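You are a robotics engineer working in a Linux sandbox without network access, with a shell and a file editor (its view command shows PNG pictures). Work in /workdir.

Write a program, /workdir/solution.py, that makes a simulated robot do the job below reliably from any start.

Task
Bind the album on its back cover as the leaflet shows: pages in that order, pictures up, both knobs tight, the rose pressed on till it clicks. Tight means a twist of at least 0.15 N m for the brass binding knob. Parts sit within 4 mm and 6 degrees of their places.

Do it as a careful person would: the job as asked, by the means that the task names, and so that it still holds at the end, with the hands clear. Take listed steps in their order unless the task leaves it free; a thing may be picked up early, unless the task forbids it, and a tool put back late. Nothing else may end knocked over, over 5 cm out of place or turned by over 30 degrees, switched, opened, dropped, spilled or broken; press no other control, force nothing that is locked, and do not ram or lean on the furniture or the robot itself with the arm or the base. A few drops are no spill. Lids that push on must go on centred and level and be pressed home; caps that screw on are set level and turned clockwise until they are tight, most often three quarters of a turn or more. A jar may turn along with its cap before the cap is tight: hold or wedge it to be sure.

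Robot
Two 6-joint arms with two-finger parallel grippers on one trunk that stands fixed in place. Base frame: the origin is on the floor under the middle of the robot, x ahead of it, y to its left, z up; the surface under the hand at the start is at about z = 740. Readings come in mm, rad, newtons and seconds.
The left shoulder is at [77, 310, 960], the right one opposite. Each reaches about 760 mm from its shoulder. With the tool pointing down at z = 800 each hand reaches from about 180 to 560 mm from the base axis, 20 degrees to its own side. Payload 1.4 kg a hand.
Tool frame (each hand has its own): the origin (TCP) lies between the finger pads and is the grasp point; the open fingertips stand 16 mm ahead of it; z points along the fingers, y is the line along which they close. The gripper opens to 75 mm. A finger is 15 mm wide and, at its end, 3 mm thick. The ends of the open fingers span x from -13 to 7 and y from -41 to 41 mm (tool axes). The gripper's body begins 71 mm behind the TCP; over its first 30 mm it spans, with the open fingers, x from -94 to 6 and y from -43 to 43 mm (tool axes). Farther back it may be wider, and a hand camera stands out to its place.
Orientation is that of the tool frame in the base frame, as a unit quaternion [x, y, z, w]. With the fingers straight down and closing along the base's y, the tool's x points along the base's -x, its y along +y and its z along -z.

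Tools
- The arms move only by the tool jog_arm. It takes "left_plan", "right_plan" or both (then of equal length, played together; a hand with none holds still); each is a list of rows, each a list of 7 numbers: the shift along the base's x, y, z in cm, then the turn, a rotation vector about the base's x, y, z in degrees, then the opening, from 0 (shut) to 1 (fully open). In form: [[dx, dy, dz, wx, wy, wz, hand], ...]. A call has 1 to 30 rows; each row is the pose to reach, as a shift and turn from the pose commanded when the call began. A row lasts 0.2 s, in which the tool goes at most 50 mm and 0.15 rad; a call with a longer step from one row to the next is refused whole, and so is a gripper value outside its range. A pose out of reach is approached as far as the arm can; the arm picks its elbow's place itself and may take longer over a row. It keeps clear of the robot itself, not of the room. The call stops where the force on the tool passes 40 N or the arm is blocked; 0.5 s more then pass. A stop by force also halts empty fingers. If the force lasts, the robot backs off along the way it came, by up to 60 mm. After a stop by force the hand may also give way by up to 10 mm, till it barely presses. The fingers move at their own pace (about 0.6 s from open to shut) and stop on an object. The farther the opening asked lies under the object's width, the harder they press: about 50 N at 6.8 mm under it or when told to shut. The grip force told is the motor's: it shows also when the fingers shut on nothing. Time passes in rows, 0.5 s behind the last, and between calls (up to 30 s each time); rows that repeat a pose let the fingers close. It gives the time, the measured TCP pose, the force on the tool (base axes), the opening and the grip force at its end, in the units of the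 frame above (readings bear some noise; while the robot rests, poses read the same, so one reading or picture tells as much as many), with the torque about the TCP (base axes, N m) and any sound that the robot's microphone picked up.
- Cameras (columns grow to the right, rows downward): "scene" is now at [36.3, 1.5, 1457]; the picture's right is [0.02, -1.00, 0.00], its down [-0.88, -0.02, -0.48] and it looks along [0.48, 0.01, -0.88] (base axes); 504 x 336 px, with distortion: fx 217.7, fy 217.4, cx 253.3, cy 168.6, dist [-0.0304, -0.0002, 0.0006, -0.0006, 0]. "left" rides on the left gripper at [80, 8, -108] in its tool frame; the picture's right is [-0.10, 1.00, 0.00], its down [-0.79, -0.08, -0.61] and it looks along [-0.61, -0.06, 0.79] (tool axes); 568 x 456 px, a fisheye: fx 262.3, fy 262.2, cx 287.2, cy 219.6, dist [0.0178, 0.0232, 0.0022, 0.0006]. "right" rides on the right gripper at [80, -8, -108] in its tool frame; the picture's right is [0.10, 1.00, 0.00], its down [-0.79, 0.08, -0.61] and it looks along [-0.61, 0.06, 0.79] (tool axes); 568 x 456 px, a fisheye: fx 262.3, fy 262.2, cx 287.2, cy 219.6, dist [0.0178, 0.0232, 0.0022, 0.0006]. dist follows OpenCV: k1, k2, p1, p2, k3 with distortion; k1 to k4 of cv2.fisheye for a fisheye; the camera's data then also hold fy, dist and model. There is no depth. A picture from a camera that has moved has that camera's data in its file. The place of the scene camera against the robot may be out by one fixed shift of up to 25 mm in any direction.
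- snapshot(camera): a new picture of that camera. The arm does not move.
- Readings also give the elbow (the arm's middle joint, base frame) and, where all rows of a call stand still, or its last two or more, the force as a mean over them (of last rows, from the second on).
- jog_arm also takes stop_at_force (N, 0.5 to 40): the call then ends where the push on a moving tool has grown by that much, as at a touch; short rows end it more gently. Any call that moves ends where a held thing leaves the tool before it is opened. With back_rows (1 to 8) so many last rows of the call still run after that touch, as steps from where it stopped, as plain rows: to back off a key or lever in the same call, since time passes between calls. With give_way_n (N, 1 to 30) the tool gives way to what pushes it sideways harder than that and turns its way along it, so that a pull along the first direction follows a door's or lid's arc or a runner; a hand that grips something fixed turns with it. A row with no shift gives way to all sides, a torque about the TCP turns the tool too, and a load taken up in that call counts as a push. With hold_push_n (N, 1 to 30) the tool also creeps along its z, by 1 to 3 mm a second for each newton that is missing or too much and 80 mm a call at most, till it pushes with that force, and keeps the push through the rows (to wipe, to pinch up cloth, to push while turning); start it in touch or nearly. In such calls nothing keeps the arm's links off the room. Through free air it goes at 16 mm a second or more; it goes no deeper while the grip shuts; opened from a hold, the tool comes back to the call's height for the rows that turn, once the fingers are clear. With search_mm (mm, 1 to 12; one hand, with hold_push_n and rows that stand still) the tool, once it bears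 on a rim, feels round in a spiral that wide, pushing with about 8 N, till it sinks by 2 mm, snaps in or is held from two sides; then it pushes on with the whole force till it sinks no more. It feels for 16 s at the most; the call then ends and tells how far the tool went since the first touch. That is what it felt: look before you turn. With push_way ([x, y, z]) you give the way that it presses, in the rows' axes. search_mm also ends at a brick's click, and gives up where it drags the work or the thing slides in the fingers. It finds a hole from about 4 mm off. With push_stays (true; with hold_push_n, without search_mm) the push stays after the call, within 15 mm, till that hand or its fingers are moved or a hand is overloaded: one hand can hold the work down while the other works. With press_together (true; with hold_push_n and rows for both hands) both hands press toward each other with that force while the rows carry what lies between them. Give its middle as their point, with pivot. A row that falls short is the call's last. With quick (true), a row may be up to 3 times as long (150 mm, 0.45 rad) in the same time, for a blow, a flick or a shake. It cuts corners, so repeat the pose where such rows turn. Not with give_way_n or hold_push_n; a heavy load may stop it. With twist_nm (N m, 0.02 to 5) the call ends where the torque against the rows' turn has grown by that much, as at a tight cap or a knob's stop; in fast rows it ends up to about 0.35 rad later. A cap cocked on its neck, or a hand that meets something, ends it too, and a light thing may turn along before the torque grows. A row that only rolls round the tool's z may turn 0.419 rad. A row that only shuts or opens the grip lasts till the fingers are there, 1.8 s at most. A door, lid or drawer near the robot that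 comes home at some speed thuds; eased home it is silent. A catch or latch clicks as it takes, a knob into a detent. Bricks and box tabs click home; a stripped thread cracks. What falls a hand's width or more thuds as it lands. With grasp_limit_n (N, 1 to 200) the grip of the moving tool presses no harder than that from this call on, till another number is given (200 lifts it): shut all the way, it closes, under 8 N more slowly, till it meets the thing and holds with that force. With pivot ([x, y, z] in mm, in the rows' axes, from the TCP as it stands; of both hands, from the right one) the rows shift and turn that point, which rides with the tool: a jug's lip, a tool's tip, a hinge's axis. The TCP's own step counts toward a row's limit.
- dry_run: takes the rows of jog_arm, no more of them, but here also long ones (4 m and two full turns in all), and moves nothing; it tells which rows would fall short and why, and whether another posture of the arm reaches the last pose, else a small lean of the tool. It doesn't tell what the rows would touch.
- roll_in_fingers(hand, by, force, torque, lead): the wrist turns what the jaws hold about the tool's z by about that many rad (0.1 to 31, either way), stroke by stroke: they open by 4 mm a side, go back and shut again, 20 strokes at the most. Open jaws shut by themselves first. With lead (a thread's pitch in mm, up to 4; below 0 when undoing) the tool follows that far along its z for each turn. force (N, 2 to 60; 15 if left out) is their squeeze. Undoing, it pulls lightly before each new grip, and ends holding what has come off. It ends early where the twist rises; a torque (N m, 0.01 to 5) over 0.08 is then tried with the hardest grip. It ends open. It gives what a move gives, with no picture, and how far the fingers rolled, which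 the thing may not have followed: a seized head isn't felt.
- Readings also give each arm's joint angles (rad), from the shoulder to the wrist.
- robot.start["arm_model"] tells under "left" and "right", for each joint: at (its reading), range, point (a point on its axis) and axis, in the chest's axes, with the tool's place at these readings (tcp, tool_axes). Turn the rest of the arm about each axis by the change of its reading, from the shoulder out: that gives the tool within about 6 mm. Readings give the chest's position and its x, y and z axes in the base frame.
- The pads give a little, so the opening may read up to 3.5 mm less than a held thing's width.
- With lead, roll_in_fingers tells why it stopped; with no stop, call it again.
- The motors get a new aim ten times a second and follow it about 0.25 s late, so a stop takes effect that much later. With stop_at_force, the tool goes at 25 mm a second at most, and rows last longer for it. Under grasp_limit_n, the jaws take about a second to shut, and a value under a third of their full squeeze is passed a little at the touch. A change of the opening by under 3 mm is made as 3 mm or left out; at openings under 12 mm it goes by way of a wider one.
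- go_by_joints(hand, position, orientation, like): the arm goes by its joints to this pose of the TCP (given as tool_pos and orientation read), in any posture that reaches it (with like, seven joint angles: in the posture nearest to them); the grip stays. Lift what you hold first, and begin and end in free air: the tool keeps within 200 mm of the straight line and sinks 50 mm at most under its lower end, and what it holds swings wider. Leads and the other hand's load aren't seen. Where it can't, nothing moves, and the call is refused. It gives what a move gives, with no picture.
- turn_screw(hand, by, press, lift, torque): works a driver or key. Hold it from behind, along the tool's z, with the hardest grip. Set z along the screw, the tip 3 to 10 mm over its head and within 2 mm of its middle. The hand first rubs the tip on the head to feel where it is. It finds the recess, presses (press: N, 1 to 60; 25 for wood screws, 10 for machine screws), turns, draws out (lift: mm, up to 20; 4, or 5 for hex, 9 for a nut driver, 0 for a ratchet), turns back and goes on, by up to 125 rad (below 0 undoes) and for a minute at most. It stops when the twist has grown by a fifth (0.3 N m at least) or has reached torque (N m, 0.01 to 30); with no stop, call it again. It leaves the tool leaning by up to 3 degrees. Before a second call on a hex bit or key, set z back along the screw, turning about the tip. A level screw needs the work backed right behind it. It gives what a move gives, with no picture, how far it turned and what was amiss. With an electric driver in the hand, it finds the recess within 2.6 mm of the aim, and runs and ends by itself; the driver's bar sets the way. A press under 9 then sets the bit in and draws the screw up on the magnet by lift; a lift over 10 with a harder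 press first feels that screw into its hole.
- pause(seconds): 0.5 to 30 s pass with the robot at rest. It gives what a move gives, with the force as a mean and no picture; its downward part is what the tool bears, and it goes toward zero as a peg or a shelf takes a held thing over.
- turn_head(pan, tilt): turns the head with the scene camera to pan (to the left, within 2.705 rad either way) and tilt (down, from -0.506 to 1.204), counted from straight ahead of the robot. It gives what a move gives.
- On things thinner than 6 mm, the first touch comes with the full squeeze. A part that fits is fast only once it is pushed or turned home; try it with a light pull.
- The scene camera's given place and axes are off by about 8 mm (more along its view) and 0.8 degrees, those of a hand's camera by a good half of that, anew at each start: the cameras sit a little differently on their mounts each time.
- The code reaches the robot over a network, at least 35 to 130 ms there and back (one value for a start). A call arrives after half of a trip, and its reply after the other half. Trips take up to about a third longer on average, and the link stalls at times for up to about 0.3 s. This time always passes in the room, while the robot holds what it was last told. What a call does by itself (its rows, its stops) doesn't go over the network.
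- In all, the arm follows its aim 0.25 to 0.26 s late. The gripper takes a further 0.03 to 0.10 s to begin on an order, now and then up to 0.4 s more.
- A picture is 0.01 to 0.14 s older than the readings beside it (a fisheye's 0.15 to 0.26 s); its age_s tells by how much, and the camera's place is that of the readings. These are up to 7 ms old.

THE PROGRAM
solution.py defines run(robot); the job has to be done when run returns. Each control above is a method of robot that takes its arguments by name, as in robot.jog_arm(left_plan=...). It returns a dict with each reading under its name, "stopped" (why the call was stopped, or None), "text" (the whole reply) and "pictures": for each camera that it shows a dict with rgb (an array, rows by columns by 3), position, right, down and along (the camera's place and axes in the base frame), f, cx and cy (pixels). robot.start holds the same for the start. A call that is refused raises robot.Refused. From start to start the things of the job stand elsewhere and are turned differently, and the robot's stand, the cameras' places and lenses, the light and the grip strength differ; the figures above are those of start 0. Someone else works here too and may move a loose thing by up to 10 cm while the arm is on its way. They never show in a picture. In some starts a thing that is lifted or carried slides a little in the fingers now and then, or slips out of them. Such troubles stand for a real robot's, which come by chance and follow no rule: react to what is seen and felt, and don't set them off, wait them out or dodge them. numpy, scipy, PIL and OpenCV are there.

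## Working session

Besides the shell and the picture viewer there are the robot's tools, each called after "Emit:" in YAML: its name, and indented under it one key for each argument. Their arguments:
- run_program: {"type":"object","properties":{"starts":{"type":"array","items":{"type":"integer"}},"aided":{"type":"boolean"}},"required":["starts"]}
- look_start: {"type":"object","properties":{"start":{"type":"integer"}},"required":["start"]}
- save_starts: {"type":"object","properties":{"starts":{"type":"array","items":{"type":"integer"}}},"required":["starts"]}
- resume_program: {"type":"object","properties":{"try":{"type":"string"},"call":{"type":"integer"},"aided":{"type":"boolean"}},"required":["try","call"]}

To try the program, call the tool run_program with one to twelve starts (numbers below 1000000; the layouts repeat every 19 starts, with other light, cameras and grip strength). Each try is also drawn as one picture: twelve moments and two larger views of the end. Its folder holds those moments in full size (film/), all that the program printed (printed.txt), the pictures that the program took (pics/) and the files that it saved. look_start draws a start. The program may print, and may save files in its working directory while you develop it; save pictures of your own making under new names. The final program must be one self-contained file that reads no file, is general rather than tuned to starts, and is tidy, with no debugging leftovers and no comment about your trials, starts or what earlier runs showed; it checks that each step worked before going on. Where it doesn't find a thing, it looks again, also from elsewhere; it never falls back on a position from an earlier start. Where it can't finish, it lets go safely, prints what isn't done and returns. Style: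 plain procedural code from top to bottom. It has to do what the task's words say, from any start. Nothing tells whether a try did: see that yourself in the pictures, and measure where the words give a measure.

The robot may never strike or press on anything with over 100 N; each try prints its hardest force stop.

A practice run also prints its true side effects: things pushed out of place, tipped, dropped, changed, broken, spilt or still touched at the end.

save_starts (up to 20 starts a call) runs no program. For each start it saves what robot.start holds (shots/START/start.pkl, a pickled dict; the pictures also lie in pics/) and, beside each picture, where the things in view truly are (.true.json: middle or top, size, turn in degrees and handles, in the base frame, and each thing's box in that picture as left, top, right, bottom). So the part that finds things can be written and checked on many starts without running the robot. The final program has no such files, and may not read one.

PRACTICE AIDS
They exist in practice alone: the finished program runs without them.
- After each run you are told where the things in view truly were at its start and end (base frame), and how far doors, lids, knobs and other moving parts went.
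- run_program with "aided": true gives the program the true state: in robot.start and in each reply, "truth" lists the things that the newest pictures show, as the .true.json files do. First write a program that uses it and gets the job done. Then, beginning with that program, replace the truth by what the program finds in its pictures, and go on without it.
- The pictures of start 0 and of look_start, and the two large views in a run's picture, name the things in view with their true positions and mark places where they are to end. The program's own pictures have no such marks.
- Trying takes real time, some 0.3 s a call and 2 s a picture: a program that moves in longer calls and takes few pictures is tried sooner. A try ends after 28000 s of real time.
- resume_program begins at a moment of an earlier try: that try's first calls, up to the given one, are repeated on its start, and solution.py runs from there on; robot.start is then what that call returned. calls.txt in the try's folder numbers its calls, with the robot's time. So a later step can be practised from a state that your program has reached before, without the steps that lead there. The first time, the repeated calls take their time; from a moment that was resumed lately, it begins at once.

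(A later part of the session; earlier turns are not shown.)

```bash
cd /workdir; cat src/c_cam.py src/d_setup.py
```

```text
# ---------------------------------------------------------------- cameras

def project(pic, points, camera=None):
    camera = pic["pose"] if camera is None else camera
    p = (np.asarray(points, float) - camera[:3, 3]) @ camera[:3, :3]
    k = pic["dist"]
    if pic["model"] == "fisheye":
        radius = np.hypot(p[..., 0], p[..., 1]) + 1e-9
        angle = np.arctan2(radius, p[..., 2])
        a2 = angle ** 2
        scale = angle * (1 + a2 * (k[0] + a2 * (k[1] + a2 * (k[2] + a2 * k[3])))) / radius
        x, y = p[..., 0] * scale, p[..., 1] * scale
    else:
        depth = np.maximum(p[..., 2], 1e-3)
        a, b = p[..., 0] / depth, p[..., 1] / depth
        r2 = np.minimum(a * a + b * b, 4)
        scale = 1 + r2 * (k[0] + r2 * (k[1] + r2 * k[4]))
        x = a * scale + 2 * k[2] * a * b + k[3] * (r2 + 2 * a * a)
        y = b * scale + k[2] * (r2 + 2 * b * b) + 2 * k[3] * a * b
    return np.stack([pic["f"] * x + pic["cx"], pic["fy"] * y + pic["cy"]], -1)


def fisheye_rays(pic):
    rows, columns = pic["rgb"].shape[:2]
    x, y = np.meshgrid((np.arange(columns) - pic["cx"]) / pic["f"], (np.arange(rows) - pic["cy"]) / pic["fy"])
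    radius = np.hypot(x, y) + 1e-9
    table = np.linspace(0, 1.6, 2000)
    angle = np.interp(radius, table * np.polyval([*pic["dist"][::-1], 1], table ** 2), table)
    return np.stack([x / radius * np.sin(angle), y / radius * np.sin(angle), np.cos(angle)], -1)


def on_plane(camera, rays, z):
    ways = rays @ camera[:3, :3].T
    return camera[:3, 3] + ways * ((z - camera[2, 3]) / np.minimum(ways[..., 2], -1e-3))[..., None]


def blur(image, sigma):
    return cv2.GaussianBlur(image, (0, 0), sigma)


def sample(image, pixels, smooth=False):
    pixels = pixels.astype(np.float32)
    return cv2.remap(image, pixels[..., 0], pixels[..., 1], cv2.INTER_CUBIC if smooth else cv2.INTER_LINEAR)


def plane_points(low, high, z, step):
    """A raster on a level plane; its rows run along x, its columns along y."""
    x, y = np.meshgrid(*map(np.arange, low[:2], high[:2], np.ones(2) * step), indexing="ij")
    return np.stack([x, y, np.full(x.shape, z)], -1)


def take_picture(robot, camera):
    pic = dict(robot.snapshot(camera=camera)["pictures"][camera], camera=camera)
    pic["pose"] = frame([pic["right"], pic["down"], pic["along"]], pic["position"])
    pic["colour"] = pic["rgb"].astype(np.float32)
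    pic["grey"] = pic["colour"] @ np.array([0.3, 0.55, 0.15], np.float32)
    return pic


def tint_of(colour):
    """Red over green and blue over green, as logarithms: this hardly changes in a shadow."""
    return np.log((np.maximum(colour[..., [0, 2]], 0) + 4) / (np.maximum(colour[..., 1:2], 0) + 4))


def gripper_mask(pic, arm):
    """The pixels that the gripper leaves free."""
    free = np.ones(pic["grey"].shape, np.uint8)
    shapes = [np.array([[x, y, z] for x in (-94, 6) for y in (-48, 48) for z in (-71, -101)], float)]
    for side in (-1, 1):
        outline = np.vstack([FINGER, [[10, 27, -71], [-66, 0, -71], [10, 0, -71]]])
        outline[:, 1] = side * (arm["width"] / 2 + outline[:, 1])
        shapes += [outline[1:6], outline[[0, 1, 5, 6, 7, 8]]]
    for shape in shapes:
        hull = cv2.convexHull(np.round(project(pic, shape, arm["mount"])).astype(np.int32))
        cv2.fillConvexPoly(free, hull, 0)
    free[int(project(pic, [6, 0, -71], arm["mount"])[1]):] = 0
    free &= arm["rays"][..., 2] > 0.47
    return cv2.erode(free, np.ones((5, 5)), borderValue=0) > 0


def find_edges(image, pixels, normals, reach, way=None):
    """For each point the strongest step in the image along its normal: offset in pixels, and height."""
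    offsets = np.arange(-reach - 1, reach + 1.1, 0.5)
    profile = sample(image, pixels[:, None] + offsets[None, :, None] * normals[:, None], True)
    steps = (profile[:, 2:] - profile[:, :-2]).reshape(len(pixels), len(offsets) - 2, -1)
    steps = length(steps) if way is None else np.einsum("nkc,nc->nk", steps, way)
    offsets = offsets[1:-1]
    peaks = (steps[:, 1:-1] >= steps[:, :-2]) & (steps[:, 1:-1] > steps[:, 2:])
    merit = np.where(peaks, steps[:, 1:-1] * np.exp(-0.5 * (offsets[1:-1] / reach) ** 2), 0)
    n, k = np.arange(len(pixels)), merit.argmax(1) + 1
    a, b, c = steps[n, k - 1], steps[n, k], steps[n, k + 1]
    fine = np.clip((a - c) / np.minimum(2 * (a - 2 * b + c), -1e-9), -0.5, 0.5)
    return offsets[k] + 0.5 * fine, np.where(merit.max(1) > 0, b, 0)


def outline_pixels(pic, points, outward, tangents, camera=None):
    """Where outline points show in the picture, and the outward normal there."""
    pixels = project(pic, points, camera)
    along = project(pic, points + 0.1 * tangents, camera) - pixels
    normals = np.stack([along[:, 1], -along[:, 0]], 1) / length(along)[:, None]
    side = np.sum(normals * (project(pic, points + 0.1 * outward, camera) - pixels), 1)
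    return pixels, normals * np.where(side < 0, -1, 1)[:, None]


def robust_step(jacobian, offsets, weights, prior, away, scale):
    """Least squares with little weight for outliers; away is how far the estimate is from its prior."""
    step = np.zeros(jacobian.shape[1])
    for spread in scale * np.array([4, 2, 1.4, 1, 1]):
        w = weights / (1 + ((offsets - jacobian @ step) / spread) ** 2) ** 2 / scale ** 2
        step = np.linalg.solve(jacobian.T @ (jacobian * w[:, None]) + prior, jacobian.T @ (w * offsets) - prior @ away)
    return step


def calibrate_mount(arm, pics):
    """Find where the camera sits on its hand from the outline of the open fingers."""
    points, outward, tangents = [], [], []
    for side in (-1, 1):
        corners = FINGER * [1, side, 1] + [0, side * OPENING / 2, 0]
        for a, b, count, out in zip(corners, corners[1:], (8, 10, 3, 4, 14), (side, side, 0, -side, -side)):
            shares = np.linspace(0.15, 0.85, count) if count > 3 else np.full(count, 0.5)
            points += [a + (b - a) * s for s in shares]
            tangents += [b - a] * count
            outward += [[0, out, 0] if out else [1, 0, 0]] * count
    points, outward, tangents = np.array(points), np.array(outward, float), np.array(tangents)
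    pic, told = pics[0], arm["told_mount"]
    grey = np.mean([p["grey"] for p in pics], 0)
    _, normals = outline_pixels(pic, points, outward, tangents, told)
    shifts = np.stack(np.meshgrid(np.arange(-9, 9.1, 0.6), np.arange(-9, 9.1, 0.6), np.arange(-18, 18.1, 1.2)), -1)
    shifts = shifts.reshape(-1, 3) @ told[:3, :3].T
    pixels = project(pic, points - shifts[:, None], told)
    level = np.log(blur(grey, 1) + 10)
    contrast = sample(level, pixels + 1.5 * normals) - sample(level, pixels - 1.5 * normals)
    mount = nudge(told, shifts[np.clip(contrast, -0.1, 0.5).sum(1).argmax()])
    prior = np.diag(np.r_[[10.0] * 3, np.radians([0.15] * 3)] ** -2)
    for reach in (4, 3, 2, 2):
        pixels, normals = outline_pixels(pic, points, outward, tangents, mount)
        offsets, heights = find_edges(blur(grey, 0.6), pixels, normals, reach, np.ones((len(points), 1)))
        jacobian = np.stack([np.sum((project(pic, points, nudge(mount, d)) - pixels) * normals, 1) / 1e-4
                             for d in np.eye(6) * 1e-4], 1)
        mount = nudge(mount, robust_step(jacobian, offsets, heights > 2.5, prior, gap(mount, told), 0.5))
    arm["mount"] = mount
    return np.mean((np.abs(offsets) < 1) & (heights > 2.5)) > 0.6


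# ---------------------------------------------------------------- locating a hand camera on the board's grid

def board_pixels(pic, arm, camera):
    """The pixels that show bare board. Also notes the board's tint in the picture."""
    spots = on_plane(camera, arm["rays"], BOARD_Z)
    inside = np.all(np.abs(spots[..., :2] - world["board"]) < BOARD_HALF, -1) & pic["free"]
    near = length(spots - camera[:3, 3]) < 2.4 * (camera[2, 3] - BOARD_Z)
    tint, light = tint_of(blur(pic["colour"], 1.5)), blur(pic["grey"], 3)
    expected = arm.get("tint", np.array([-0.05, -0.05]))
    like = inside & (length(tint - expected) < (0.12 if "tint" in arm else 0.4))
    pic["tint"] = expected
    if like.sum() < 500:
        return like & False
    counts, xs, ys = np.histogram2d(*tint[like].T, bins=80, range=[[-0.8, 0.8]] * 2, weights=light[like] ** 2)
    i, j = np.unravel_index(blur(counts, 1).argmax(), counts.shape)
    pic["tint"] = np.median(tint[like & (length(tint - [xs[i] + 0.01, ys[j] + 0.01]) < 0.08)], 0)
    bare = inside & near & (length(tint - pic["tint"]) < 0.11)
    bare &= np.hypot(*np.gradient(np.log(blur(pic["grey"], 1.3) + 4))) < 0.035
    if bare.any():
        bare &= light > 0.4 * np.percentile(light[bare], 70)
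    bare = cv2.morphologyEx(bare.astype(np.uint8), cv2.MORPH_CLOSE, np.ones((3, 3)))
    return cv2.erode(bare, np.ones((7, 7))) > 0


def line_image(pic, bare, sigma):
    """Thin bright lines on the bare board, and the noise in that image."""
    mask = bare.astype(np.float32)
    fine, wide = (blur(pic["grey"] * mask, s) / (blur(mask, s) + 1e-3) for s in (sigma, 2.5 * sigma))
    lines = (fine - wide) * mask
    noise = 1.48 * np.median(np.abs(lines[bare])) + 1e-3
    return np.clip(lines, -4 * noise, 4 * noise).astype(np.float32), noise


def search_grid_attitude(pic, arm, camera, bare, span):
    """The tilt, turn and height of the camera that make the grid square and of the right size."""
    lines, _ = line_image(pic, bare, 1.0)
    spots = on_plane(camera, arm["rays"][bare], BOARD_Z)
    middle = np.average(spots, 0, length(spots - camera[:3, 3]) ** -4)
    raster = plane_points(middle - 128, middle + 127.5, BOARD_Z, 1.0)
    window = np.exp(-0.5 * (length(raster - middle) / 75) ** 2).astype(np.float32)
    turns, scales = np.meshgrid(np.radians(np.arange(-span, span + 0.1, 0.4)), np.arange(0.87, 1.15, 0.007))

    def squareness(tilt_x, tilt_y):
        tilted = nudge(camera, np.radians([0, 0, 0, tilt_x, tilt_y, 0]))
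        image = cv2.copyMakeBorder(sample(lines, project(pic, raster, tilted)) * window, 0, 256, 0, 256, 0)
        spectrum = np.fft.fftshift(length(cv2.dft(image, flags=cv2.DFT_COMPLEX_OUTPUT)))
        score = sum(sample(spectrum, 256 + (512 * order / GRID / scales)[..., None] * np.dstack([np.sin(a), np.cos(a)]))
                    for order in (2, 3, 4) for a in (turns, turns + np.pi / 2))
        best = np.unravel_index(score.argmax(), score.shape)
        return score[best], tilt_x, tilt_y, turns[best], scales[best]

    tilts = np.arange(-span, span + 0.1, 2)
    best = max(squareness(a, b) for a in tilts for b in tilts)
    for step in (1, 0.5):
        best = max(squareness(best[1] + a * step, best[2] + b * step) for a in (-1, 0, 1) for b in (-1, 0, 1))
    _, tilt_x, tilt_y, turn, scale = best
    camera = nudge(camera, np.radians([0, 0, 0, tilt_x, tilt_y, 0]))
    return nudge(camera, np.array([0, 0, (camera[2, 3] - BOARD_Z) * (1 / scale - 1), 0, 0, -turn]))


def fit_grid(pic, arm, camera, bare, prior):
    """Refine the camera's pose on the grid lines. Returns it and how far the lines stand out of the noise."""
    corner = world["board"] - BOARD_HALF
    rays = arm["rays"][bare]
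    light = blur(pic["grey"], 3)[bare]
    spots = on_plane(camera, rays, BOARD_Z)
    votes = line_image(pic, bare, 1.0)[0][bare] * length(spots - camera[:3, 3]) ** -2
    for axis in (0, 1):
        phase = np.bincount(((spots[:, axis] - corner[axis]) * 4 // 1).astype(int) % 80, votes, 80)
        phase = np.convolve(np.tile(phase, 3), np.hanning(13), "same")[80:160]
        camera = nudge(camera, -np.eye(3)[axis] * wrap((phase.argmax() + 0.5) / 4, GRID))
    first = camera
    for sigma, rounds in ((2.2, 3), (1.4, 3), (0.9, 5)):
        lines, noise = line_image(pic, bare, sigma)
        lines, noise = lines[bare], noise * 3.5 * sigma
        narrow, wide = np.hypot(sigma, 0.9), np.hypot(2.5 * sigma, 0.9)
        for _ in range(rounds):
            spots = on_plane(camera, rays, BOARD_Z)
            sight = spots - camera[:3, 3]
            model, jacobian = 0, 0
            for axis in (0, 1):
                normal = np.eye(3)[axis] - np.outer(sight[:, axis] / sight[:, 2], UP)
                zoom = pic["f"] / length(sight) / length(normal)
                off = wrap(spots[:, axis] - corner[axis], GRID) * zoom
                a, b = (np.exp(-0.5 * (off / s) ** 2) / s for s in (narrow, wide))
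                model = model + light * zoom * (a - b)
                slope = light * zoom ** 2 * off * (b / wide ** 2 - a / narrow ** 2)
                jacobian = jacobian + slope[:, None] * np.hstack([normal, np.cross(sight, normal)])
            gain = model @ lines / (model @ model)
            if gain <= 0:
                return camera, 0.0
            jacobian = jacobian * gain / noise
            camera = nudge(camera, np.linalg.solve(jacobian.T @ jacobian + prior, jacobian.T @ (lines - gain * model)
                                                   / noise - prior @ gap(camera, first)))
    return camera, gain * length(model) / noise


# Lightness at half weight and two colour differences, so that a part's edge outweighs its shadow's.
EDGE_CHANNELS = np.array([[1 / 6, 1, 0], [1 / 6, -1, -1], [1 / 6, 0, 1]], np.float32)
GRID_PRIOR = np.diag(np.r_[3, 3, 2, np.radians([0.6] * 3)] ** -2)


def hand_picture(robot, arm):
    pic = take_picture(robot, arm["hand"])
    if "rays" not in arm:
        arm["rays"] = fisheye_rays(pic)
    pic.update(read=pic["pose"] @ inverse(arm["told_mount"]), q=arm["q"], free=gripper_mask(pic, arm))
    pic["read"][:3, 3] = arm["read"][:3, 3]
    pic["edges"] = blur(np.sqrt(pic["colour"] + 2), 0.6) @ EDGE_CHANNELS
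    pic["pose"] = nudge(pic["read"], reading_error(arm, arm["q"])) @ arm["mount"]
    return pic


def keep_sample(arm, pic):
    arm["samples"].append((pic["q"], error_terms(arm, pic["q"]), pic["read"], pic["pose"]))
    arm["tint"] = pic["tint"]
    learn_errors(arm)


def look(robot, arm):
    """A picture of a hand's camera with its true pose. "located" tells whether the grid confirmed that pose."""
    pic = hand_picture(robot, arm)
    expected = pic["pose"]
    terms = error_terms(arm, arm["q"])
    doubt = np.sqrt(np.diag(terms @ arm["doubt"] @ terms.T) + ERROR_NOISE ** 2)
    bare = board_pixels(pic, arm, expected)
    pic["located"], pic["score"] = False, 0
    if bare.sum() > 2500:
        starts = [lambda: expected, lambda: search_grid_attitude(pic, arm, expected, bare, 2)]
        for start in starts[::-1] if doubt[3:].max() > 0.008 else starts:
            camera, score = fit_grid(pic, arm, start(), bare, GRID_PRIOR)
            change = np.abs(gap(camera, expected))
            pic["score"] = score
            if score > 10 and np.all(change < np.r_[6, 6, 6, [0.025] * 3] + 2 * doubt):
                pic.update(pose=camera, located=True)
                keep_sample(arm, pic)
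                break
    pic["tool"] = pic["pose"] @ inverse(arm["mount"])
    return pic


# ---------------------------------------------------------------- getting to know the place

def bearing_to(arm, place):
    out = np.asarray(place)[:2] - arm["points"][0, :2]
    return np.degrees(np.arctan2(out[1], out[0]))


def back_cover_match(pic, middle, reach, step):
    """The place near middle that looks most like the dark back cover in its four light brackets."""
    half = np.array([80.0, 102.0])
    raster = plane_points(middle - reach - half, middle + reach + half, BOARD_Z + 4, step)
    pixels = project(pic, raster)
    image = np.log(sample(pic["grey"], pixels) + 10)
    x, y = np.abs(plane_points(-half, half + step / 2, 0, step)[..., :2]).transpose(2, 0, 1)
    template = np.where((x < 57.5) & (y < 80), -1.0, np.where((x > 33) & (x < 68) & (y > 56) & (y < 91), 0.3, 0))
    if "free" in pic:
        seen = sample(pic["free"].astype(np.float32), pixels) > 0.99
        image = np.where(seen, image, np.median(image[seen]) - 0.4)
    score = cv2.matchTemplate(image.astype(np.float32), template.astype(np.float32), cv2.TM_CCOEFF_NORMED)
    i, j = np.unravel_index(score.argmax(), score.shape)
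    return raster[i, j, :2] + half, score[i, j]


def find_back_cover(robot):
    for pan, tilt in ((0.15, 1.0), (-0.2, 0.9), (0.5, 0.9)):
        robot.turn_head(pan=pan, tilt=tilt)
        place, score = back_cover_match(take_picture(robot, "scene"), np.array([480.0, 50.0]), np.array([200, 400]), 2.5)
        if score > 0.6:
            world["jig"], world["board"] = place, place + BOARD_FROM_JIG
            return True
    return False


def view_pose(arm, place, turn, height, back):
    """A pose that looks at place with the hand turned from its bearing; the fingers stay behind the place."""
    yaw = bearing_to(arm, place) + turn
    ahead = np.array([np.cos(np.radians(yaw)), np.sin(np.radians(yaw))])
    for pitch in (0, 10, 20, 30, 40):
        spot = np.asarray(place)[:2] + ahead * (back - 2.5 * pitch)
        T = hand_pose([*spot, height], yaw, pitch)
        q = solve_joints(arm, T)
        if q[2] > 0.6 and q[3] < 1.48:
            return T
    return None


def calibrate(robot, arm):
    """Look at the back cover from several sides, to tie the arm's readings and its camera to the board."""
    pics = []
    for turn in (0, 45, -45, 20, -20, 65, -65):
        T = view_pose(arm, world["jig"], turn, 900, 30)
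        if T is None or not travel(robot, arm, T, OPENING):
            continue
        pic = hand_picture(robot, arm)
        bare = board_pixels(pic, arm, pic["pose"])
        if bare.sum() < 5000:
            continue
        pic["pose"] = search_grid_attitude(pic, arm, pic["pose"], bare, 4 if pics else 8)
        place, match = back_cover_match(pic, world["jig"], 60, 1.0)
        if match < 0.6:
            continue
        if not any(other["samples"] for other in arms.values()):
            world["jig"], world["board"] = place, place + BOARD_FROM_JIG
        pic["pose"] = nudge(pic["pose"], np.r_[world["jig"] - place, 0])
        bare = board_pixels(pic, arm, pic["pose"])
        pic["pose"], score = fit_grid(pic, arm, pic["pose"], bare, GRID_PRIOR / 10)
        trace("calibrate", arm["hand"], turn, match, score)
        if score < 10:
            continue
        pic["located"] = True
        pics.append(pic)
        mounted = calibrate_mount(arm, pics)
        keep_sample(arm, pic)
        if len(pics) >= 3 and mounted:
            return pics
    return None




def survey(robot, arm):
    """Pictures of the arm's side of the board."""
    pics = []
    for dx, dy, pitch in ((-110, 150, 0), (-110, 350, 0), (20, 380, 20), (20, 150, 20)):
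        place = np.maximum(world["jig"] + [dx, dy * SIDE[arm["hand"]]], [320, -np.inf])
        poses = [hand_pose([place[0] - back, place[1], 910], bearing_to(arm, place) / 2, pitch) for back in range(0, 200, 20)]
        for T, q in zip(poses, solve_joints(arm, np.array(poses))):
            if q[2] > 0.6:
                if travel(robot, arm, T, 0):
                    pics.append(look(robot, arm))
                break
    return pics
```

```bash
cd /workdir; cat src/e_parts.py src/f_plan.py
```

```text
# ---------------------------------------------------------------- the parts and where they stand

def box_distance(points, half):
    """Level distance from a rectangle about the origin; negative inside."""
    d = np.abs(points[..., :2]) - half
    return length(np.maximum(d, 0)) + np.minimum(d.max(-1), 0)


def off_board(points):
    return box_distance(np.asarray(points)[..., :2] - world["board"], BOARD_HALF)


def is_page(kind):
    return "half" in PARTS[kind]


def blocks_of(thing):
    """Rounded upright boxes that enclose a thing: pose, half sizes, corner radius, height."""
    part, T = PARTS[thing["kind"]], thing["pose"]
    if is_page(thing["kind"]):
        return [(T, part["half"], 0, part["slab"]), (T @ pose([*PLAQUE_AT, 0]), PLAQUE_HALF, 0, part["height"])]
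    return [(T, np.zeros(2), part["radius"], part["height"])]


def album_blocks():
    blocks = [(pose([*world["jig"], BOARD_Z]), JIG_HALF, 0, COVER_SLAB)]
    blocks += [(world["album"] @ pose([*hole, 0]), np.zeros(2), COLLAR_RADIUS + 1, POST_TOP) for hole in HOLES]
    return blocks + [block for thing in world["placed"] for block in blocks_of(thing)]


def clearance(points, blocks, margin=0.0):
    """How far each point stays from the nearest block, when the blocks are widened by margin."""
    least = np.full(points.shape[:-1], 100.0)
    for T, half, radius, height in blocks:
        local = apply(inverse(T), points)
        least = np.minimum(least, np.maximum(box_distance(local, half) - radius - margin, local[..., 2] - height))
    return least


def hide_blocks(pic, blocks):
    """The free pixels of a picture that these blocks don't cover."""
    free = pic["free"].astype(np.uint8)
    ways = np.exp(1j * np.linspace(0, 2 * np.pi, 24, endpoint=False))
    ways = np.stack([ways.real, ways.imag], 1)
    for T, half, radius, height in blocks:
        rim = ways / np.abs(ways).max(1, keepdims=True) * half + ways * radius
        pixels = project(pic, apply(T, [[*p, z] for p in rim for z in (0, height)]))
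        cv2.fillConvexPoly(free, cv2.convexHull(np.round(pixels).astype(np.int32)), 0)
    return free > 0


def rest_pose(kind, place):
    """How a round part lies with its middle over place: on the board, on the table, or leaning on the board's edge."""
    radius, middle = PARTS[kind]["radius"], PARTS[kind]["height"] / 2
    over = off_board(place)
    if not 0 < over < radius:
        return pose([*place, BOARD_Z if over <= 0 else TABLE_Z])
    away = np.r_[[off_board(place + 0.01 * d) - over for d in np.eye(2)], 0]
    away /= length(away)
    leans = np.radians(np.arange(10, 60))
    step = radius * np.sin(leans) + (over - middle * np.sin(leans)) * np.tan(leans)
    lean = leans[np.abs(step - BOARD_Z + TABLE_Z).argmin()]
    foot = np.r_[place, TABLE_Z + radius * np.sin(lean)] - away * middle * np.sin(lean)
    return nudge(pose(foot), np.r_[0, 0, 0, lean * np.cross(UP, away)])


def middle_of(thing):
    return apply(thing["pose"], UP * PARTS[thing["kind"]]["height"] / 2)


# ---------------------------------------------------------------- finding parts in a view from above

def top_view(pics, low, high):
    """The pictures laid flat and blended, with the board as neutral grey. "sight" is low where the view is slanted."""
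    points = plane_points(low, high, BOARD_Z + 8, 1.0)
    colour, weights, sight = 0, 1e-12, 0
    for pic in pics:
        pixels = project(pic, points)
        ways = pic["pose"][:3, 3] - points
        steep = ways[..., 2] / length(ways) * (sample(hide_blocks(pic, album_blocks()).astype(np.float32), pixels) > 0.99)
        weight = np.where(steep > 0.5, (steep * 200 / length(ways)) ** 8, 0)
        balance = np.exp(-np.array([pic["tint"][0], 0, pic["tint"][1]]))
        colour = colour + sample(pic["colour"], pixels) * balance * weight[..., None]
        weights, sight = weights + weight, np.maximum(sight, steep)
    colour = (colour / weights[..., None]).astype(np.float32)
    sight = sight * (points[..., 0] > world["board"][0] - BOARD_HALF[0] - 25)
    return dict(points=points, colour=colour, tint=tint_of(blur(colour, 0.8)), sight=sight, seen=sight > 0.5)


def ring_mean(image, inner, outer, sector=None):
    """Around each pixel the mean over a ring, or over one sixth of it."""
    x, y = np.mgrid[-int(outer):int(outer) + 1, -int(outer):int(outer) + 1]
    kernel = (np.hypot(x, y) >= inner) & (np.hypot(x, y) <= outer)
    if sector is not None:
        kernel &= np.arctan2(y, x) % (2 * np.pi) // (np.pi / 3) == sector
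    return cv2.filter2D(image.astype(np.float32), -1, (kernel / kernel.sum()).astype(np.float32))


def within(tint, low, high):
    return np.all((tint > low) & (tint < high), -1)


def find_page(view, kind):
    """The best match of a rectangle of the page's colour with the plaque left out, and its score."""
    part = PARTS[kind]
    like = length(view["tint"] - part["tint"]) < 0.45 * length(np.array(part["tint"]))
    evidence = cv2.blur((np.where(like, 1.0, -1.0) * view["seen"]).astype(np.float32), (3, 3))[::3, ::3]
    evidence = cv2.copyMakeBorder(evidence, 38, 38, 38, 38, cv2.BORDER_CONSTANT, value=0)
    raster = plane_points([-114, -114], [115, 115], 0, 3.0)
    best = -1, None
    for yaw in range(0, 360, 4) if (like & view["seen"]).sum() > 4000 else ():
        local = apply(pose([0, 0, 0], -yaw), raster)
        outside = box_distance(local, part["half"])
        inside = np.minimum(-outside, box_distance(local[..., :2] - PLAQUE_AT, PLAQUE_HALF))
        template = np.tanh(inside / 3) * np.clip((15 - outside) / 6, 0, 1)
        score = cv2.matchTemplate(evidence, (template / np.abs(template).sum()).astype(np.float32), cv2.TM_CCORR)
        i, j = np.unravel_index(score.argmax(), score.shape)
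        if score[i, j] > best[0]:
            best = score[i, j], pose([*view["points"][3 * i, 3 * j, :2], BOARD_Z], yaw)
    return best


def round_part_scores(view, pages):
    """For each round part a map of how well it fits at each place; above 0.55 counts as found."""
    tint, points = view["tint"], view["points"]
    seen = view["seen"] & (clearance(points * [1, 1, 0], pages) > 2)
    light = np.log(view["colour"][..., 0] + 10)
    label = box_distance(points[..., :2] - world["board"] - LABEL_AT, LABEL_HALF) < 6
    wood = within(tint, [0.15, -0.55], [0.5, -0.12])
    brass = within(tint, [0.05, -3.0], [0.8, -0.65]) & seen
    petals = within(tint, [0.05, -0.3], [0.2, 0.08]) & (np.hypot(*np.gradient(blur(light, 0.8))) > 0.018) & seen & ~label
    ground = within(tint, [-0.15, -0.25], [0.05, 0.12]) | within(tint, [0.17, -3.0], [0.8, -0.15]) | label | ~seen
    hole = ring_mean(light, 0, 2)
    ring = [np.minimum(ring_mean(wood, 5, 7.5, k), (ring_mean(light, 5, 7.5, k) - hole) / 0.5) for k in range(6)]
    rose = [0.95 * ring_mean(petals, 0, 13)] + [1.0 * ring_mean(ground, 27, 35, k) for k in range(6)]
    scores = dict(ring=np.min(ring, 0), knob=ring_mean(brass, 0, 11) - 0.7 * ring_mean(brass, 17, 22), rose=np.min(rose, 0))
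    return {kind: score * (ring_mean(seen, 0, 8) > 0.99) for kind, score in scores.items()}


def parts_left(kind):
    return PARTS[kind]["count"] - sum(thing["kind"] == kind for thing in world["placed"])


def notice_parts(pics, middle, reach):
    """Bring the list of loose parts up to date with these pictures, around middle."""
    view = top_view(pics, middle - reach, middle + reach)

    def keep(kind, found):
        for old in [thing for thing in world["loose"] if thing["kind"] == kind]:
            world["loose"].remove(old)
            index = np.round(middle_of(old)[:2] - middle + reach).astype(int)
            patch = view["sight"][max(0, index[0] - 12):max(0, index[0] + 12), max(0, index[1] - 12):max(0, index[1] + 12)]
            in_view = patch.shape == (24, 24) and patch.min() > 0.72 and not is_page(kind)
            if not in_view and all(length(middle_of(old) - middle_of(new)) > 18 for new in found):
                found.append(old)
        world["loose"] += found[:parts_left(kind)]

    for kind in filter(is_page, PARTS):
        score, T = find_page(view, kind) if parts_left(kind) else (0, None)
        trace("page", kind, score, level=2)
        keep(kind, [dict(kind=kind, pose=T)] if score > 0.45 else [])
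    pages = [blocks_of(thing)[0] for thing in world["loose"] if is_page(thing["kind"])]
    for kind, score in round_part_scores(view, pages).items():
        found = []
        while score.max() > 0.55 and len(found) < parts_left(kind):
            peak = view["points"][np.unravel_index(score.argmax(), score.shape)]
            near = length(view["points"] - peak) < 1.7 * PARTS[kind]["radius"]
            place = view["points"][near & (score > 0.85 * score.max())].mean(0)[:2]
            found.append(dict(kind=kind, pose=rest_pose(kind, place), score=score.max()))
            score[near] = 0
        trace(kind, [round(float(f["score"]), 2) for f in found], "rest", score.max(), level=2)
        keep(kind, found)


# ---------------------------------------------------------------- measuring a pose from outlines

def box_outline(eye, middle, half, low, high, share=0.9):
    """The outline of an upright box as seen from eye: rows of point, outward direction and tangent."""
    rows = []
    for axis in (0, 1):
        for sign in (-1, 1):
            out, along = sign * np.eye(3)[axis], np.eye(3)[1 - axis]
            z = low if (eye[axis] - middle[axis]) * sign > half[axis] else high
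            rows += [[np.r_[middle, z] + out * half[axis] + along * s, out, along]
                     for s in np.linspace(-share, share, int(half[1 - axis] / 3.5)) * half[1 - axis]]
    return np.array(rows)


def round_outline(eye, middle, radius, low, high, count):
    angles = np.linspace(0, 2 * np.pi, count, endpoint=False)
    out = np.stack([np.cos(angles), np.sin(angles), np.zeros(count)], 1)
    points = np.r_[middle, 0] + radius * out
    points[:, 2] = np.where(np.sum(out * (eye - points), 1) > 0, low, high)
    return np.stack([points, out, np.cross(UP, out)], 1)


def post_outline(eye, middle, low):
    side = np.cross(UP, eye - np.r_[middle, 0])
    side /= length(side)
    heights = np.r_[np.arange(COLLAR_Z - 6, low, -3.0), np.linspace(COLLAR_Z + 0.5, POST_TOP - 0.5, 6)]
    radii = np.interp(heights, [COLLAR_Z - 1, COLLAR_Z, POST_TOP], [SHAFT_RADIUS, COLLAR_RADIUS, TIP_RADIUS])
    rows = [[np.r_[middle, z] + s * side * radius, s * side, UP] for s in (-1, 1) for z, radius in zip(heights, radii)]
    tip = round_outline(eye, middle, TIP_RADIUS, -1, POST_TOP, 16)
    return np.concatenate([rows, tip[tip[:, 0, 2] > 0]])


def outline_of(kind, eye):
    part, origin = PARTS[kind], np.zeros(2)
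    if is_page(kind):
        rows = [box_outline(eye, origin, part["half"], 0, part["slab"]),
                box_outline(eye, PLAQUE_AT, PLAQUE_HALF, part["slab"], part["plaque"])]
        rows += [round_outline(eye, hole, part["hole"], part["slab"], part["slab"], 12) for hole in HOLES]
    elif kind == "ring":
        rows = [round_outline(eye, origin, *part["rim"], 40), round_outline(eye, origin, *part["bore"], 20)]
    else:
        rows = [round_outline(eye, origin, *part["rim"], 48)]
    return np.concatenate(rows)


def visible_outline(pic, T, kind):
    """Points, pixels and normals of the outline that a part at T would show. The album counts as a kind too."""
    eye = apply(inverse(T), pic["pose"][:3, 3])
    if kind == "album":
        edge = box_outline(eye, np.zeros(2), COVER_HALF, 0, COVER_SLAB, 0.55)
        bare = hide_blocks(pic, [block for thing in world["placed"] for block in blocks_of(thing)])
        rows = [edge[sample(bare.astype(np.float32), project(pic, apply(T, edge[None, :, 0])))[0] > 0.99]]
        top = max([thing["pose"][2, 3] + 8 - BOARD_Z for thing in world["placed"]] + [COVER_SLAB + 8])
        rows = np.concatenate(rows + [post_outline(eye, hole, top) for hole in HOLES])
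    else:
        rows = outline_of(kind, eye)
    points = apply(T, rows[:, 0])
    pixels, normals = outline_pixels(pic, points, rows[:, 1] @ T[:3, :3].T, rows[:, 2] @ T[:3, :3].T)
    seen = sample(pic["free"].astype(np.float32), pixels[None])[0] > 0.99
    return points[seen], pixels[seen], normals[seen]


def outline_contrast(pics, T, kind):
    steps = [0.0] * 10
    for pic in pics:
        _, pixels, normals = visible_outline(pic, T, kind)
        if len(pixels):
            inner, outer = sample(pic["edges"], np.array([pixels - 1.2 * normals, pixels + 1.2 * normals]))
            steps += list(np.minimum(length(outer - inner), 2.5))
    return np.mean(steps)


def fit_pose(pics, T, kind, doubt, reaches):
    """Move a pose onto the edges in the pictures. doubt is how far it may be off, in mm and degrees.

    Returns the pose and the share of its outline that lies on an edge.
    """
    first, prior = T, np.diag(np.r_[doubt[:3], np.radians(doubt[3:])] ** -2.0)
    for reach in reaches:
        rows = [np.zeros((0, 8))]
        for pic in pics:
            points, pixels, normals = visible_outline(pic, T, kind)
            if len(points):
                offsets, heights = find_edges(pic["edges"], pixels, normals, reach)
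                slope = np.stack([np.sum((project(pic, points + d) - pixels) * normals, 1) for d in np.eye(3) / 100], 1) * 100
                rows.append(np.c_[slope, np.cross(points - T[:3, 3], slope), offsets, heights])
        rows = np.vstack(rows)
        if len(rows) < 12:
            return first, 0.0
        weights = np.clip((rows[:, 7] - 0.25) / 0.6, 0, 1)
        T = nudge(T, robust_step(rows[:, :6], rows[:, 6], weights, prior, gap(T, first), max(0.7, reach / 4)))
    return T, np.mean((np.abs(rows[:, 6]) < 1.1) & (rows[:, 7] > 0.3))


def measure_rose(pics, thing):
    """The rose's pose from the middle and the shape of its white patch in several pictures."""
    middle, views = middle_of(thing), []
    for pic in pics:
        way = middle - pic["pose"][:3, 3]
        across = np.linalg.svd(way[None])[2][1:]
        raster = plane_points([-34, -34], [34.1, 34.1], 0, 0.5)[..., :2]
        pixels = project(pic, middle + raster @ across)
        white = within(tint_of(sample(blur(pic["colour"], 0.8), pixels)) - pic["tint"], [0.05, -0.35], [0.2, 0.1])
        white = cv2.morphologyEx(white.astype(np.uint8), cv2.MORPH_OPEN, np.ones((4, 4)))
        white = cv2.morphologyEx(white, cv2.MORPH_CLOSE, cv2.getStructuringElement(cv2.MORPH_ELLIPSE, (13, 13)))
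        labels = cv2.connectedComponents(white)[1]
        counts = np.bincount(labels[(length(raster) < 18) & (white > 0)], minlength=1)
        if counts.max() > 600:
            patch = np.zeros_like(white)
            cv2.fillConvexPoly(patch, cv2.convexHull(cv2.findNonZero(np.uint8(labels == counts.argmax()))), 1)
            spots = raster[patch > 0]
            views.append((pic["pose"][:3, 3], middle + spots.mean(0) @ across, across, np.cov(spots.T)))
    if len(views) < 2:
        return thing["pose"], 0.0
    flat = [np.eye(3) - np.outer(spot - eye, spot - eye) / length(spot - eye) ** 2 for eye, spot, _, _ in views]
    middle = np.linalg.solve(sum(flat), sum(f @ view[0] for f, view in zip(flat, views)))

    def misfit(turn):
        axis = Rotation.from_rotvec(turn).apply(UP)
        shape = (BLOSSOM[0] ** 2 * np.eye(3) + (BLOSSOM[1] ** 2 - BLOSSOM[0] ** 2) * np.outer(axis, axis)) / 4
        return np.mean([np.abs(across @ shape @ across.T - spread).sum() for _, _, across, spread in views])

    turn = min((np.radians(lean) * np.array([np.cos(a), np.sin(a), 0])
                for lean in (0, 30, 45, 60) for a in np.radians(np.arange(0, 360, 10))), key=misfit)
    trace("rose", middle, np.degrees(turn), misfit(turn), misfit(np.zeros(3)), [np.sqrt(np.linalg.eigvalsh(v[3])) * 2 for v in views], level=2)
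    T = nudge(pose(middle), np.r_[0, 0, 0, turn]) @ pose(-UP * BLOSSOM_Z)
    if not turn.any():
        T[2, 3] = BOARD_Z if off_board(middle) < 0 else TABLE_Z
    return T, float(misfit(turn) < 40)


def measure_loose(pics, thing, reach):
    """Measure a part that lies within reach of where it is thought to be. Returns whether it is there."""
    kind, T = thing["kind"], thing["pose"]
    if is_page(kind):
        T, share = fit_pose(pics, T, kind, [5, 5, 5, 5, 5, 5], (2 * reach, reach, 3, 2, 2))
    elif kind == "rose":
        T, share = measure_rose(pics, thing)
    else:
        places = plane_points([-reach] * 2, [reach + 0.1] * 2, 0, 1.0)[..., :2].reshape(-1, 2) + middle_of(thing)[:2]
        T = max((rest_pose(kind, place) for place in places), key=lambda T: outline_contrast(pics, T, kind))
        T, share = fit_pose(pics, T, kind, [1, 1, 0.02, 0.02, 0.02, 0.02], (2, 2, 2))
    trace("measured", kind, T[:3, 3], yaw_of(T), tilt_of(T), share, level=2)
    if share > 0.55:
        thing["pose"] = T
    return share > 0.55
# ---------------------------------------------------------------- choosing a grip

def make_grips(kind):
    """Tool poses in the part's frame, by turn about its axis and by style (pitch and height)."""
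    part = PARTS[kind]
    spot = np.r_[PLAQUE_AT if is_page(kind) else [0, 0], part["grip_z"]]
    styles = []
    for pitch, lift in GRIP_STYLES:
        touch = np.clip(0.4 + pitch / 10, -2.6, 4.0)
        rise = ((6.9 if pitch > 0 else -6.1) - touch) * np.sin(np.radians(pitch))
        styles.append(hand_pose(UP * (rise + lift), 0, pitch) @ pose([-touch, 0, -16]))
    return np.array([pose(spot, turn) @ styles for turn in range(0, 360, 90 if is_page(kind) else 15)])


def grip_width(kind, grip):
    if is_page(kind):
        return 2 * np.abs(grip[..., :2, 1]) @ PLAQUE_HALF
    return np.full(grip.shape[:-2], 2 * PARTS[kind]["radius"])


def open_width(kind, grip):
    return np.minimum(grip_width(kind, grip) + PARTS[kind]["room"], OPENING)


def beyond_leaflet(points):
    """How far points lie behind the nearest place where the leaflet can stand: leaning back from the board's rear edge."""
    return points[..., 0] - world["board"][0] - BOARD_HALF[0] - LEAFLET_SLOPE * (points[..., 2] - TABLE_Z)


def pose_costs(arm, tools, openings, blocks):
    """How awkward each tool pose is, for the joints and for the things around; infinite where it is impossible."""
    typical = np.r_[arm["signs"][0] * np.radians(bearing_to(arm, tools[0, :3, 3])), 0.75, 1.0, 1.0, np.pi / 2, 0]
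    T = kinematics(arm, typical)[0]
    commands = nudge(T, -reading_error(arm, typical)) @ inverse(T) @ tools
    raised = commands.copy()
    raised[:, 2, 3] += np.maximum(TRAVEL_Z - tools[:, 2, 3], 0)
    q = np.array([solve_joints(arm, commands), solve_joints(arm, raised)])
    to_limit = np.minimum(q - arm["limits"][:, 0], arm["limits"][:, 1] - q).min((0, 2))
    elbow = q[..., 2].min(0)
    costs = np.full(len(tools), np.inf)
    able = (to_limit > 0.08) & (elbow > 0.55)
    tools, to_limit, elbow = tools[able], to_limit[able], elbow[able]
    fingers = FINGER_POINTS + np.sign(FINGER_POINTS) * [0, 0.5, 0] * openings[able, None, None]
    fingers, bulk = (points @ tools[:, :3, :3].transpose(0, 2, 1) + tools[:, None, :3, 3] for points in (fingers, BULK_POINTS))
    hand = np.concatenate([fingers, bulk], 1)
    room = clearance(fingers, blocks).min(1, initial=99)
    over_ground = (hand[..., 2] - np.where(off_board(hand) < 2, BOARD_Z, TABLE_Z)).min(1, initial=99)
    fine = (room > 1) & (over_ground > 0.8) & (clearance(bulk, blocks, 15).min(1, initial=99) > 6)
    fine &= (bulk[..., 2].min(1, initial=999) > BOARD_Z + 15) & (hand[..., 0].min(1, initial=999) > NEAREST_X)
    pitch = np.degrees(np.arcsin(-tools[:, 2, 0]))
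    cost = ((pitch - 5) / 22) ** 2 + (pitch < 0) + 25 * tools[:, 2, 1] ** 2
    cost += 8 * np.maximum(1 - elbow, 0) ** 2 + 10 * np.maximum(0.4 - to_limit, 0) ** 2 + np.maximum(9 - room, 0) ** 2 / 12
    cost += np.maximum(beyond_leaflet(hand).max(1, initial=-99) + 10, 0) / 8
    cost += np.maximum(hand[..., 1].max(1, initial=0) - world["board"][1] - BOARD_HALF[1] - 70, 0) / 8
    costs[able] = np.where(fine, cost, np.inf)
    return costs


def grip_costs(kind, T, blocks):
    """The cost of each grip on a part at T, by hand, turn and style."""
    grips = PARTS[kind]["grips"]
    near = [b for b in blocks if length(b[0][:2, 3] - T[:2, 3]) < length(b[1]) + b[2] + 200]
    tools, openings = (T @ grips).reshape(-1, 4, 4), open_width(kind, grips).ravel()
    costs = np.array([pose_costs(arm, tools, openings, near) for arm in arms.values()]).reshape(2, *grips.shape[:2])
    return costs + 0.03 * grip_width(kind, grips) * is_page(kind) + 0.7 * GRIP_STYLES[:, 1]


def best_pair(kind, takes, gives, goal):
    """The grip that best serves both to take a part and to set it at goal. A round part may arrive turned."""
    total = takes + (gives if is_page(kind) else gives.min(1, keepdims=True))
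    hand, turn, style = key = np.unravel_index(total.argmin(), total.shape)
    if not is_page(kind):
        goal = goal @ pose([0, 0, 0], 15.0 * (gives[hand, :, style].argmin() - turn))
    return dict(cost=total[key], key=key, arm=list(arms.values())[hand], grip=PARTS[kind]["grips"][turn, style], goal=goal)


def free_spots(thing, blocks):
    """Poses on the bare board where a part can be set down."""
    kind = thing["kind"]
    places = plane_points(world["board"] - BOARD_HALF + 30, world["board"] + BOARD_HALF, BOARD_Z, 12).reshape(-1, 3)
    handy = (world["jig"] - [80, 0] + thing["pose"][:2, 3]) / 2
    places = places[np.argsort(length(places[:, :2] - handy))]
    if is_page(kind):
        half = PARTS[kind]["half"]
        cover, margin, yaws = plane_points(-half, half + 1, 0, half / [4, 6]).reshape(-1, 3), 8, range(0, 360, 15)
    else:
        cover, margin, yaws = np.zeros((1, 3)), PARTS[kind]["radius"] + 25, [0]
    places = places[clearance(places * [1, 1, 0], blocks) > margin + np.abs(cover).max(0)[0]]
    spots = []
    for yaw in yaws:
        points = places[:, None] + apply(pose([0, 0, 0], yaw), cover)
        free = places[(clearance(points * [1, 1, 0], blocks).min(1) > margin) & (off_board(points).max(1) < 5 - margin)]
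        for _ in range(6 if is_page(kind) else 40):
            if len(free):
                spots.append(pose(free[0], yaw))
                free = free[length(free - free[0]) > 35]
    return spots


def grip_frame(thing):
    """The frame that grips are laid out in. A leaning round part is gripped as if it stood straighter."""
    T, part = thing["pose"], PARTS[thing["kind"]]
    if is_page(thing["kind"]) or tilt_of(T) < 5:
        return T
    back = np.cross(T[:3, 2], UP)
    back *= np.radians(min(tilt_of(T), part["rights_from"])) / length(back)
    return nudge(T @ pose(UP * part["height"] / 2), np.r_[0, 0, 0, back]) @ pose(-UP * part["height"] / 2)


def plan_move(thing, target, liked=None):
    """How to take a part and where to bring it: to its target, or first to a spot where it can be gripped anew."""
    kind, T = thing["kind"], grip_frame(thing)
    blocks = album_blocks() + [b for other in world["loose"] if other is not thing for b in blocks_of(other)]
    takes = grip_costs(kind, T, blocks)
    takes[:, np.abs((T @ PARTS[kind]["grips"])[:, 0, :3, 1] @ thing["pose"][:3, 2]) > 0.1] = np.inf
    if liked is not None:
        takes[liked] -= 1.5
    for hand, turn, _ in thing.get("failed", ()):
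        takes[hand, turn] += 5
    gives = grip_costs(kind, nudge(target, 5 * UP), album_blocks())
    best = dict(best_pair(kind, takes, gives, target), relay=False)
    if T is not thing["pose"]:
        best["cost"] = np.inf
    if best["cost"] > takes.min() + RELAY_COST + 3:
        for spot in free_spots(thing, blocks):
            there = grip_costs(kind, spot, blocks)
            plan = dict(best_pair(kind, takes, there, spot), relay=True)
            onward = best_pair(kind, there, gives, target)["cost"]
            plan["cost"] += RELAY_COST + min(onward, 40 + length(spot[:2, 3] - target[:2, 3]) / 10)
            best = min(best, plan, key=lambda option: option["cost"])
    return best if np.isfinite(best["cost"]) else None
```

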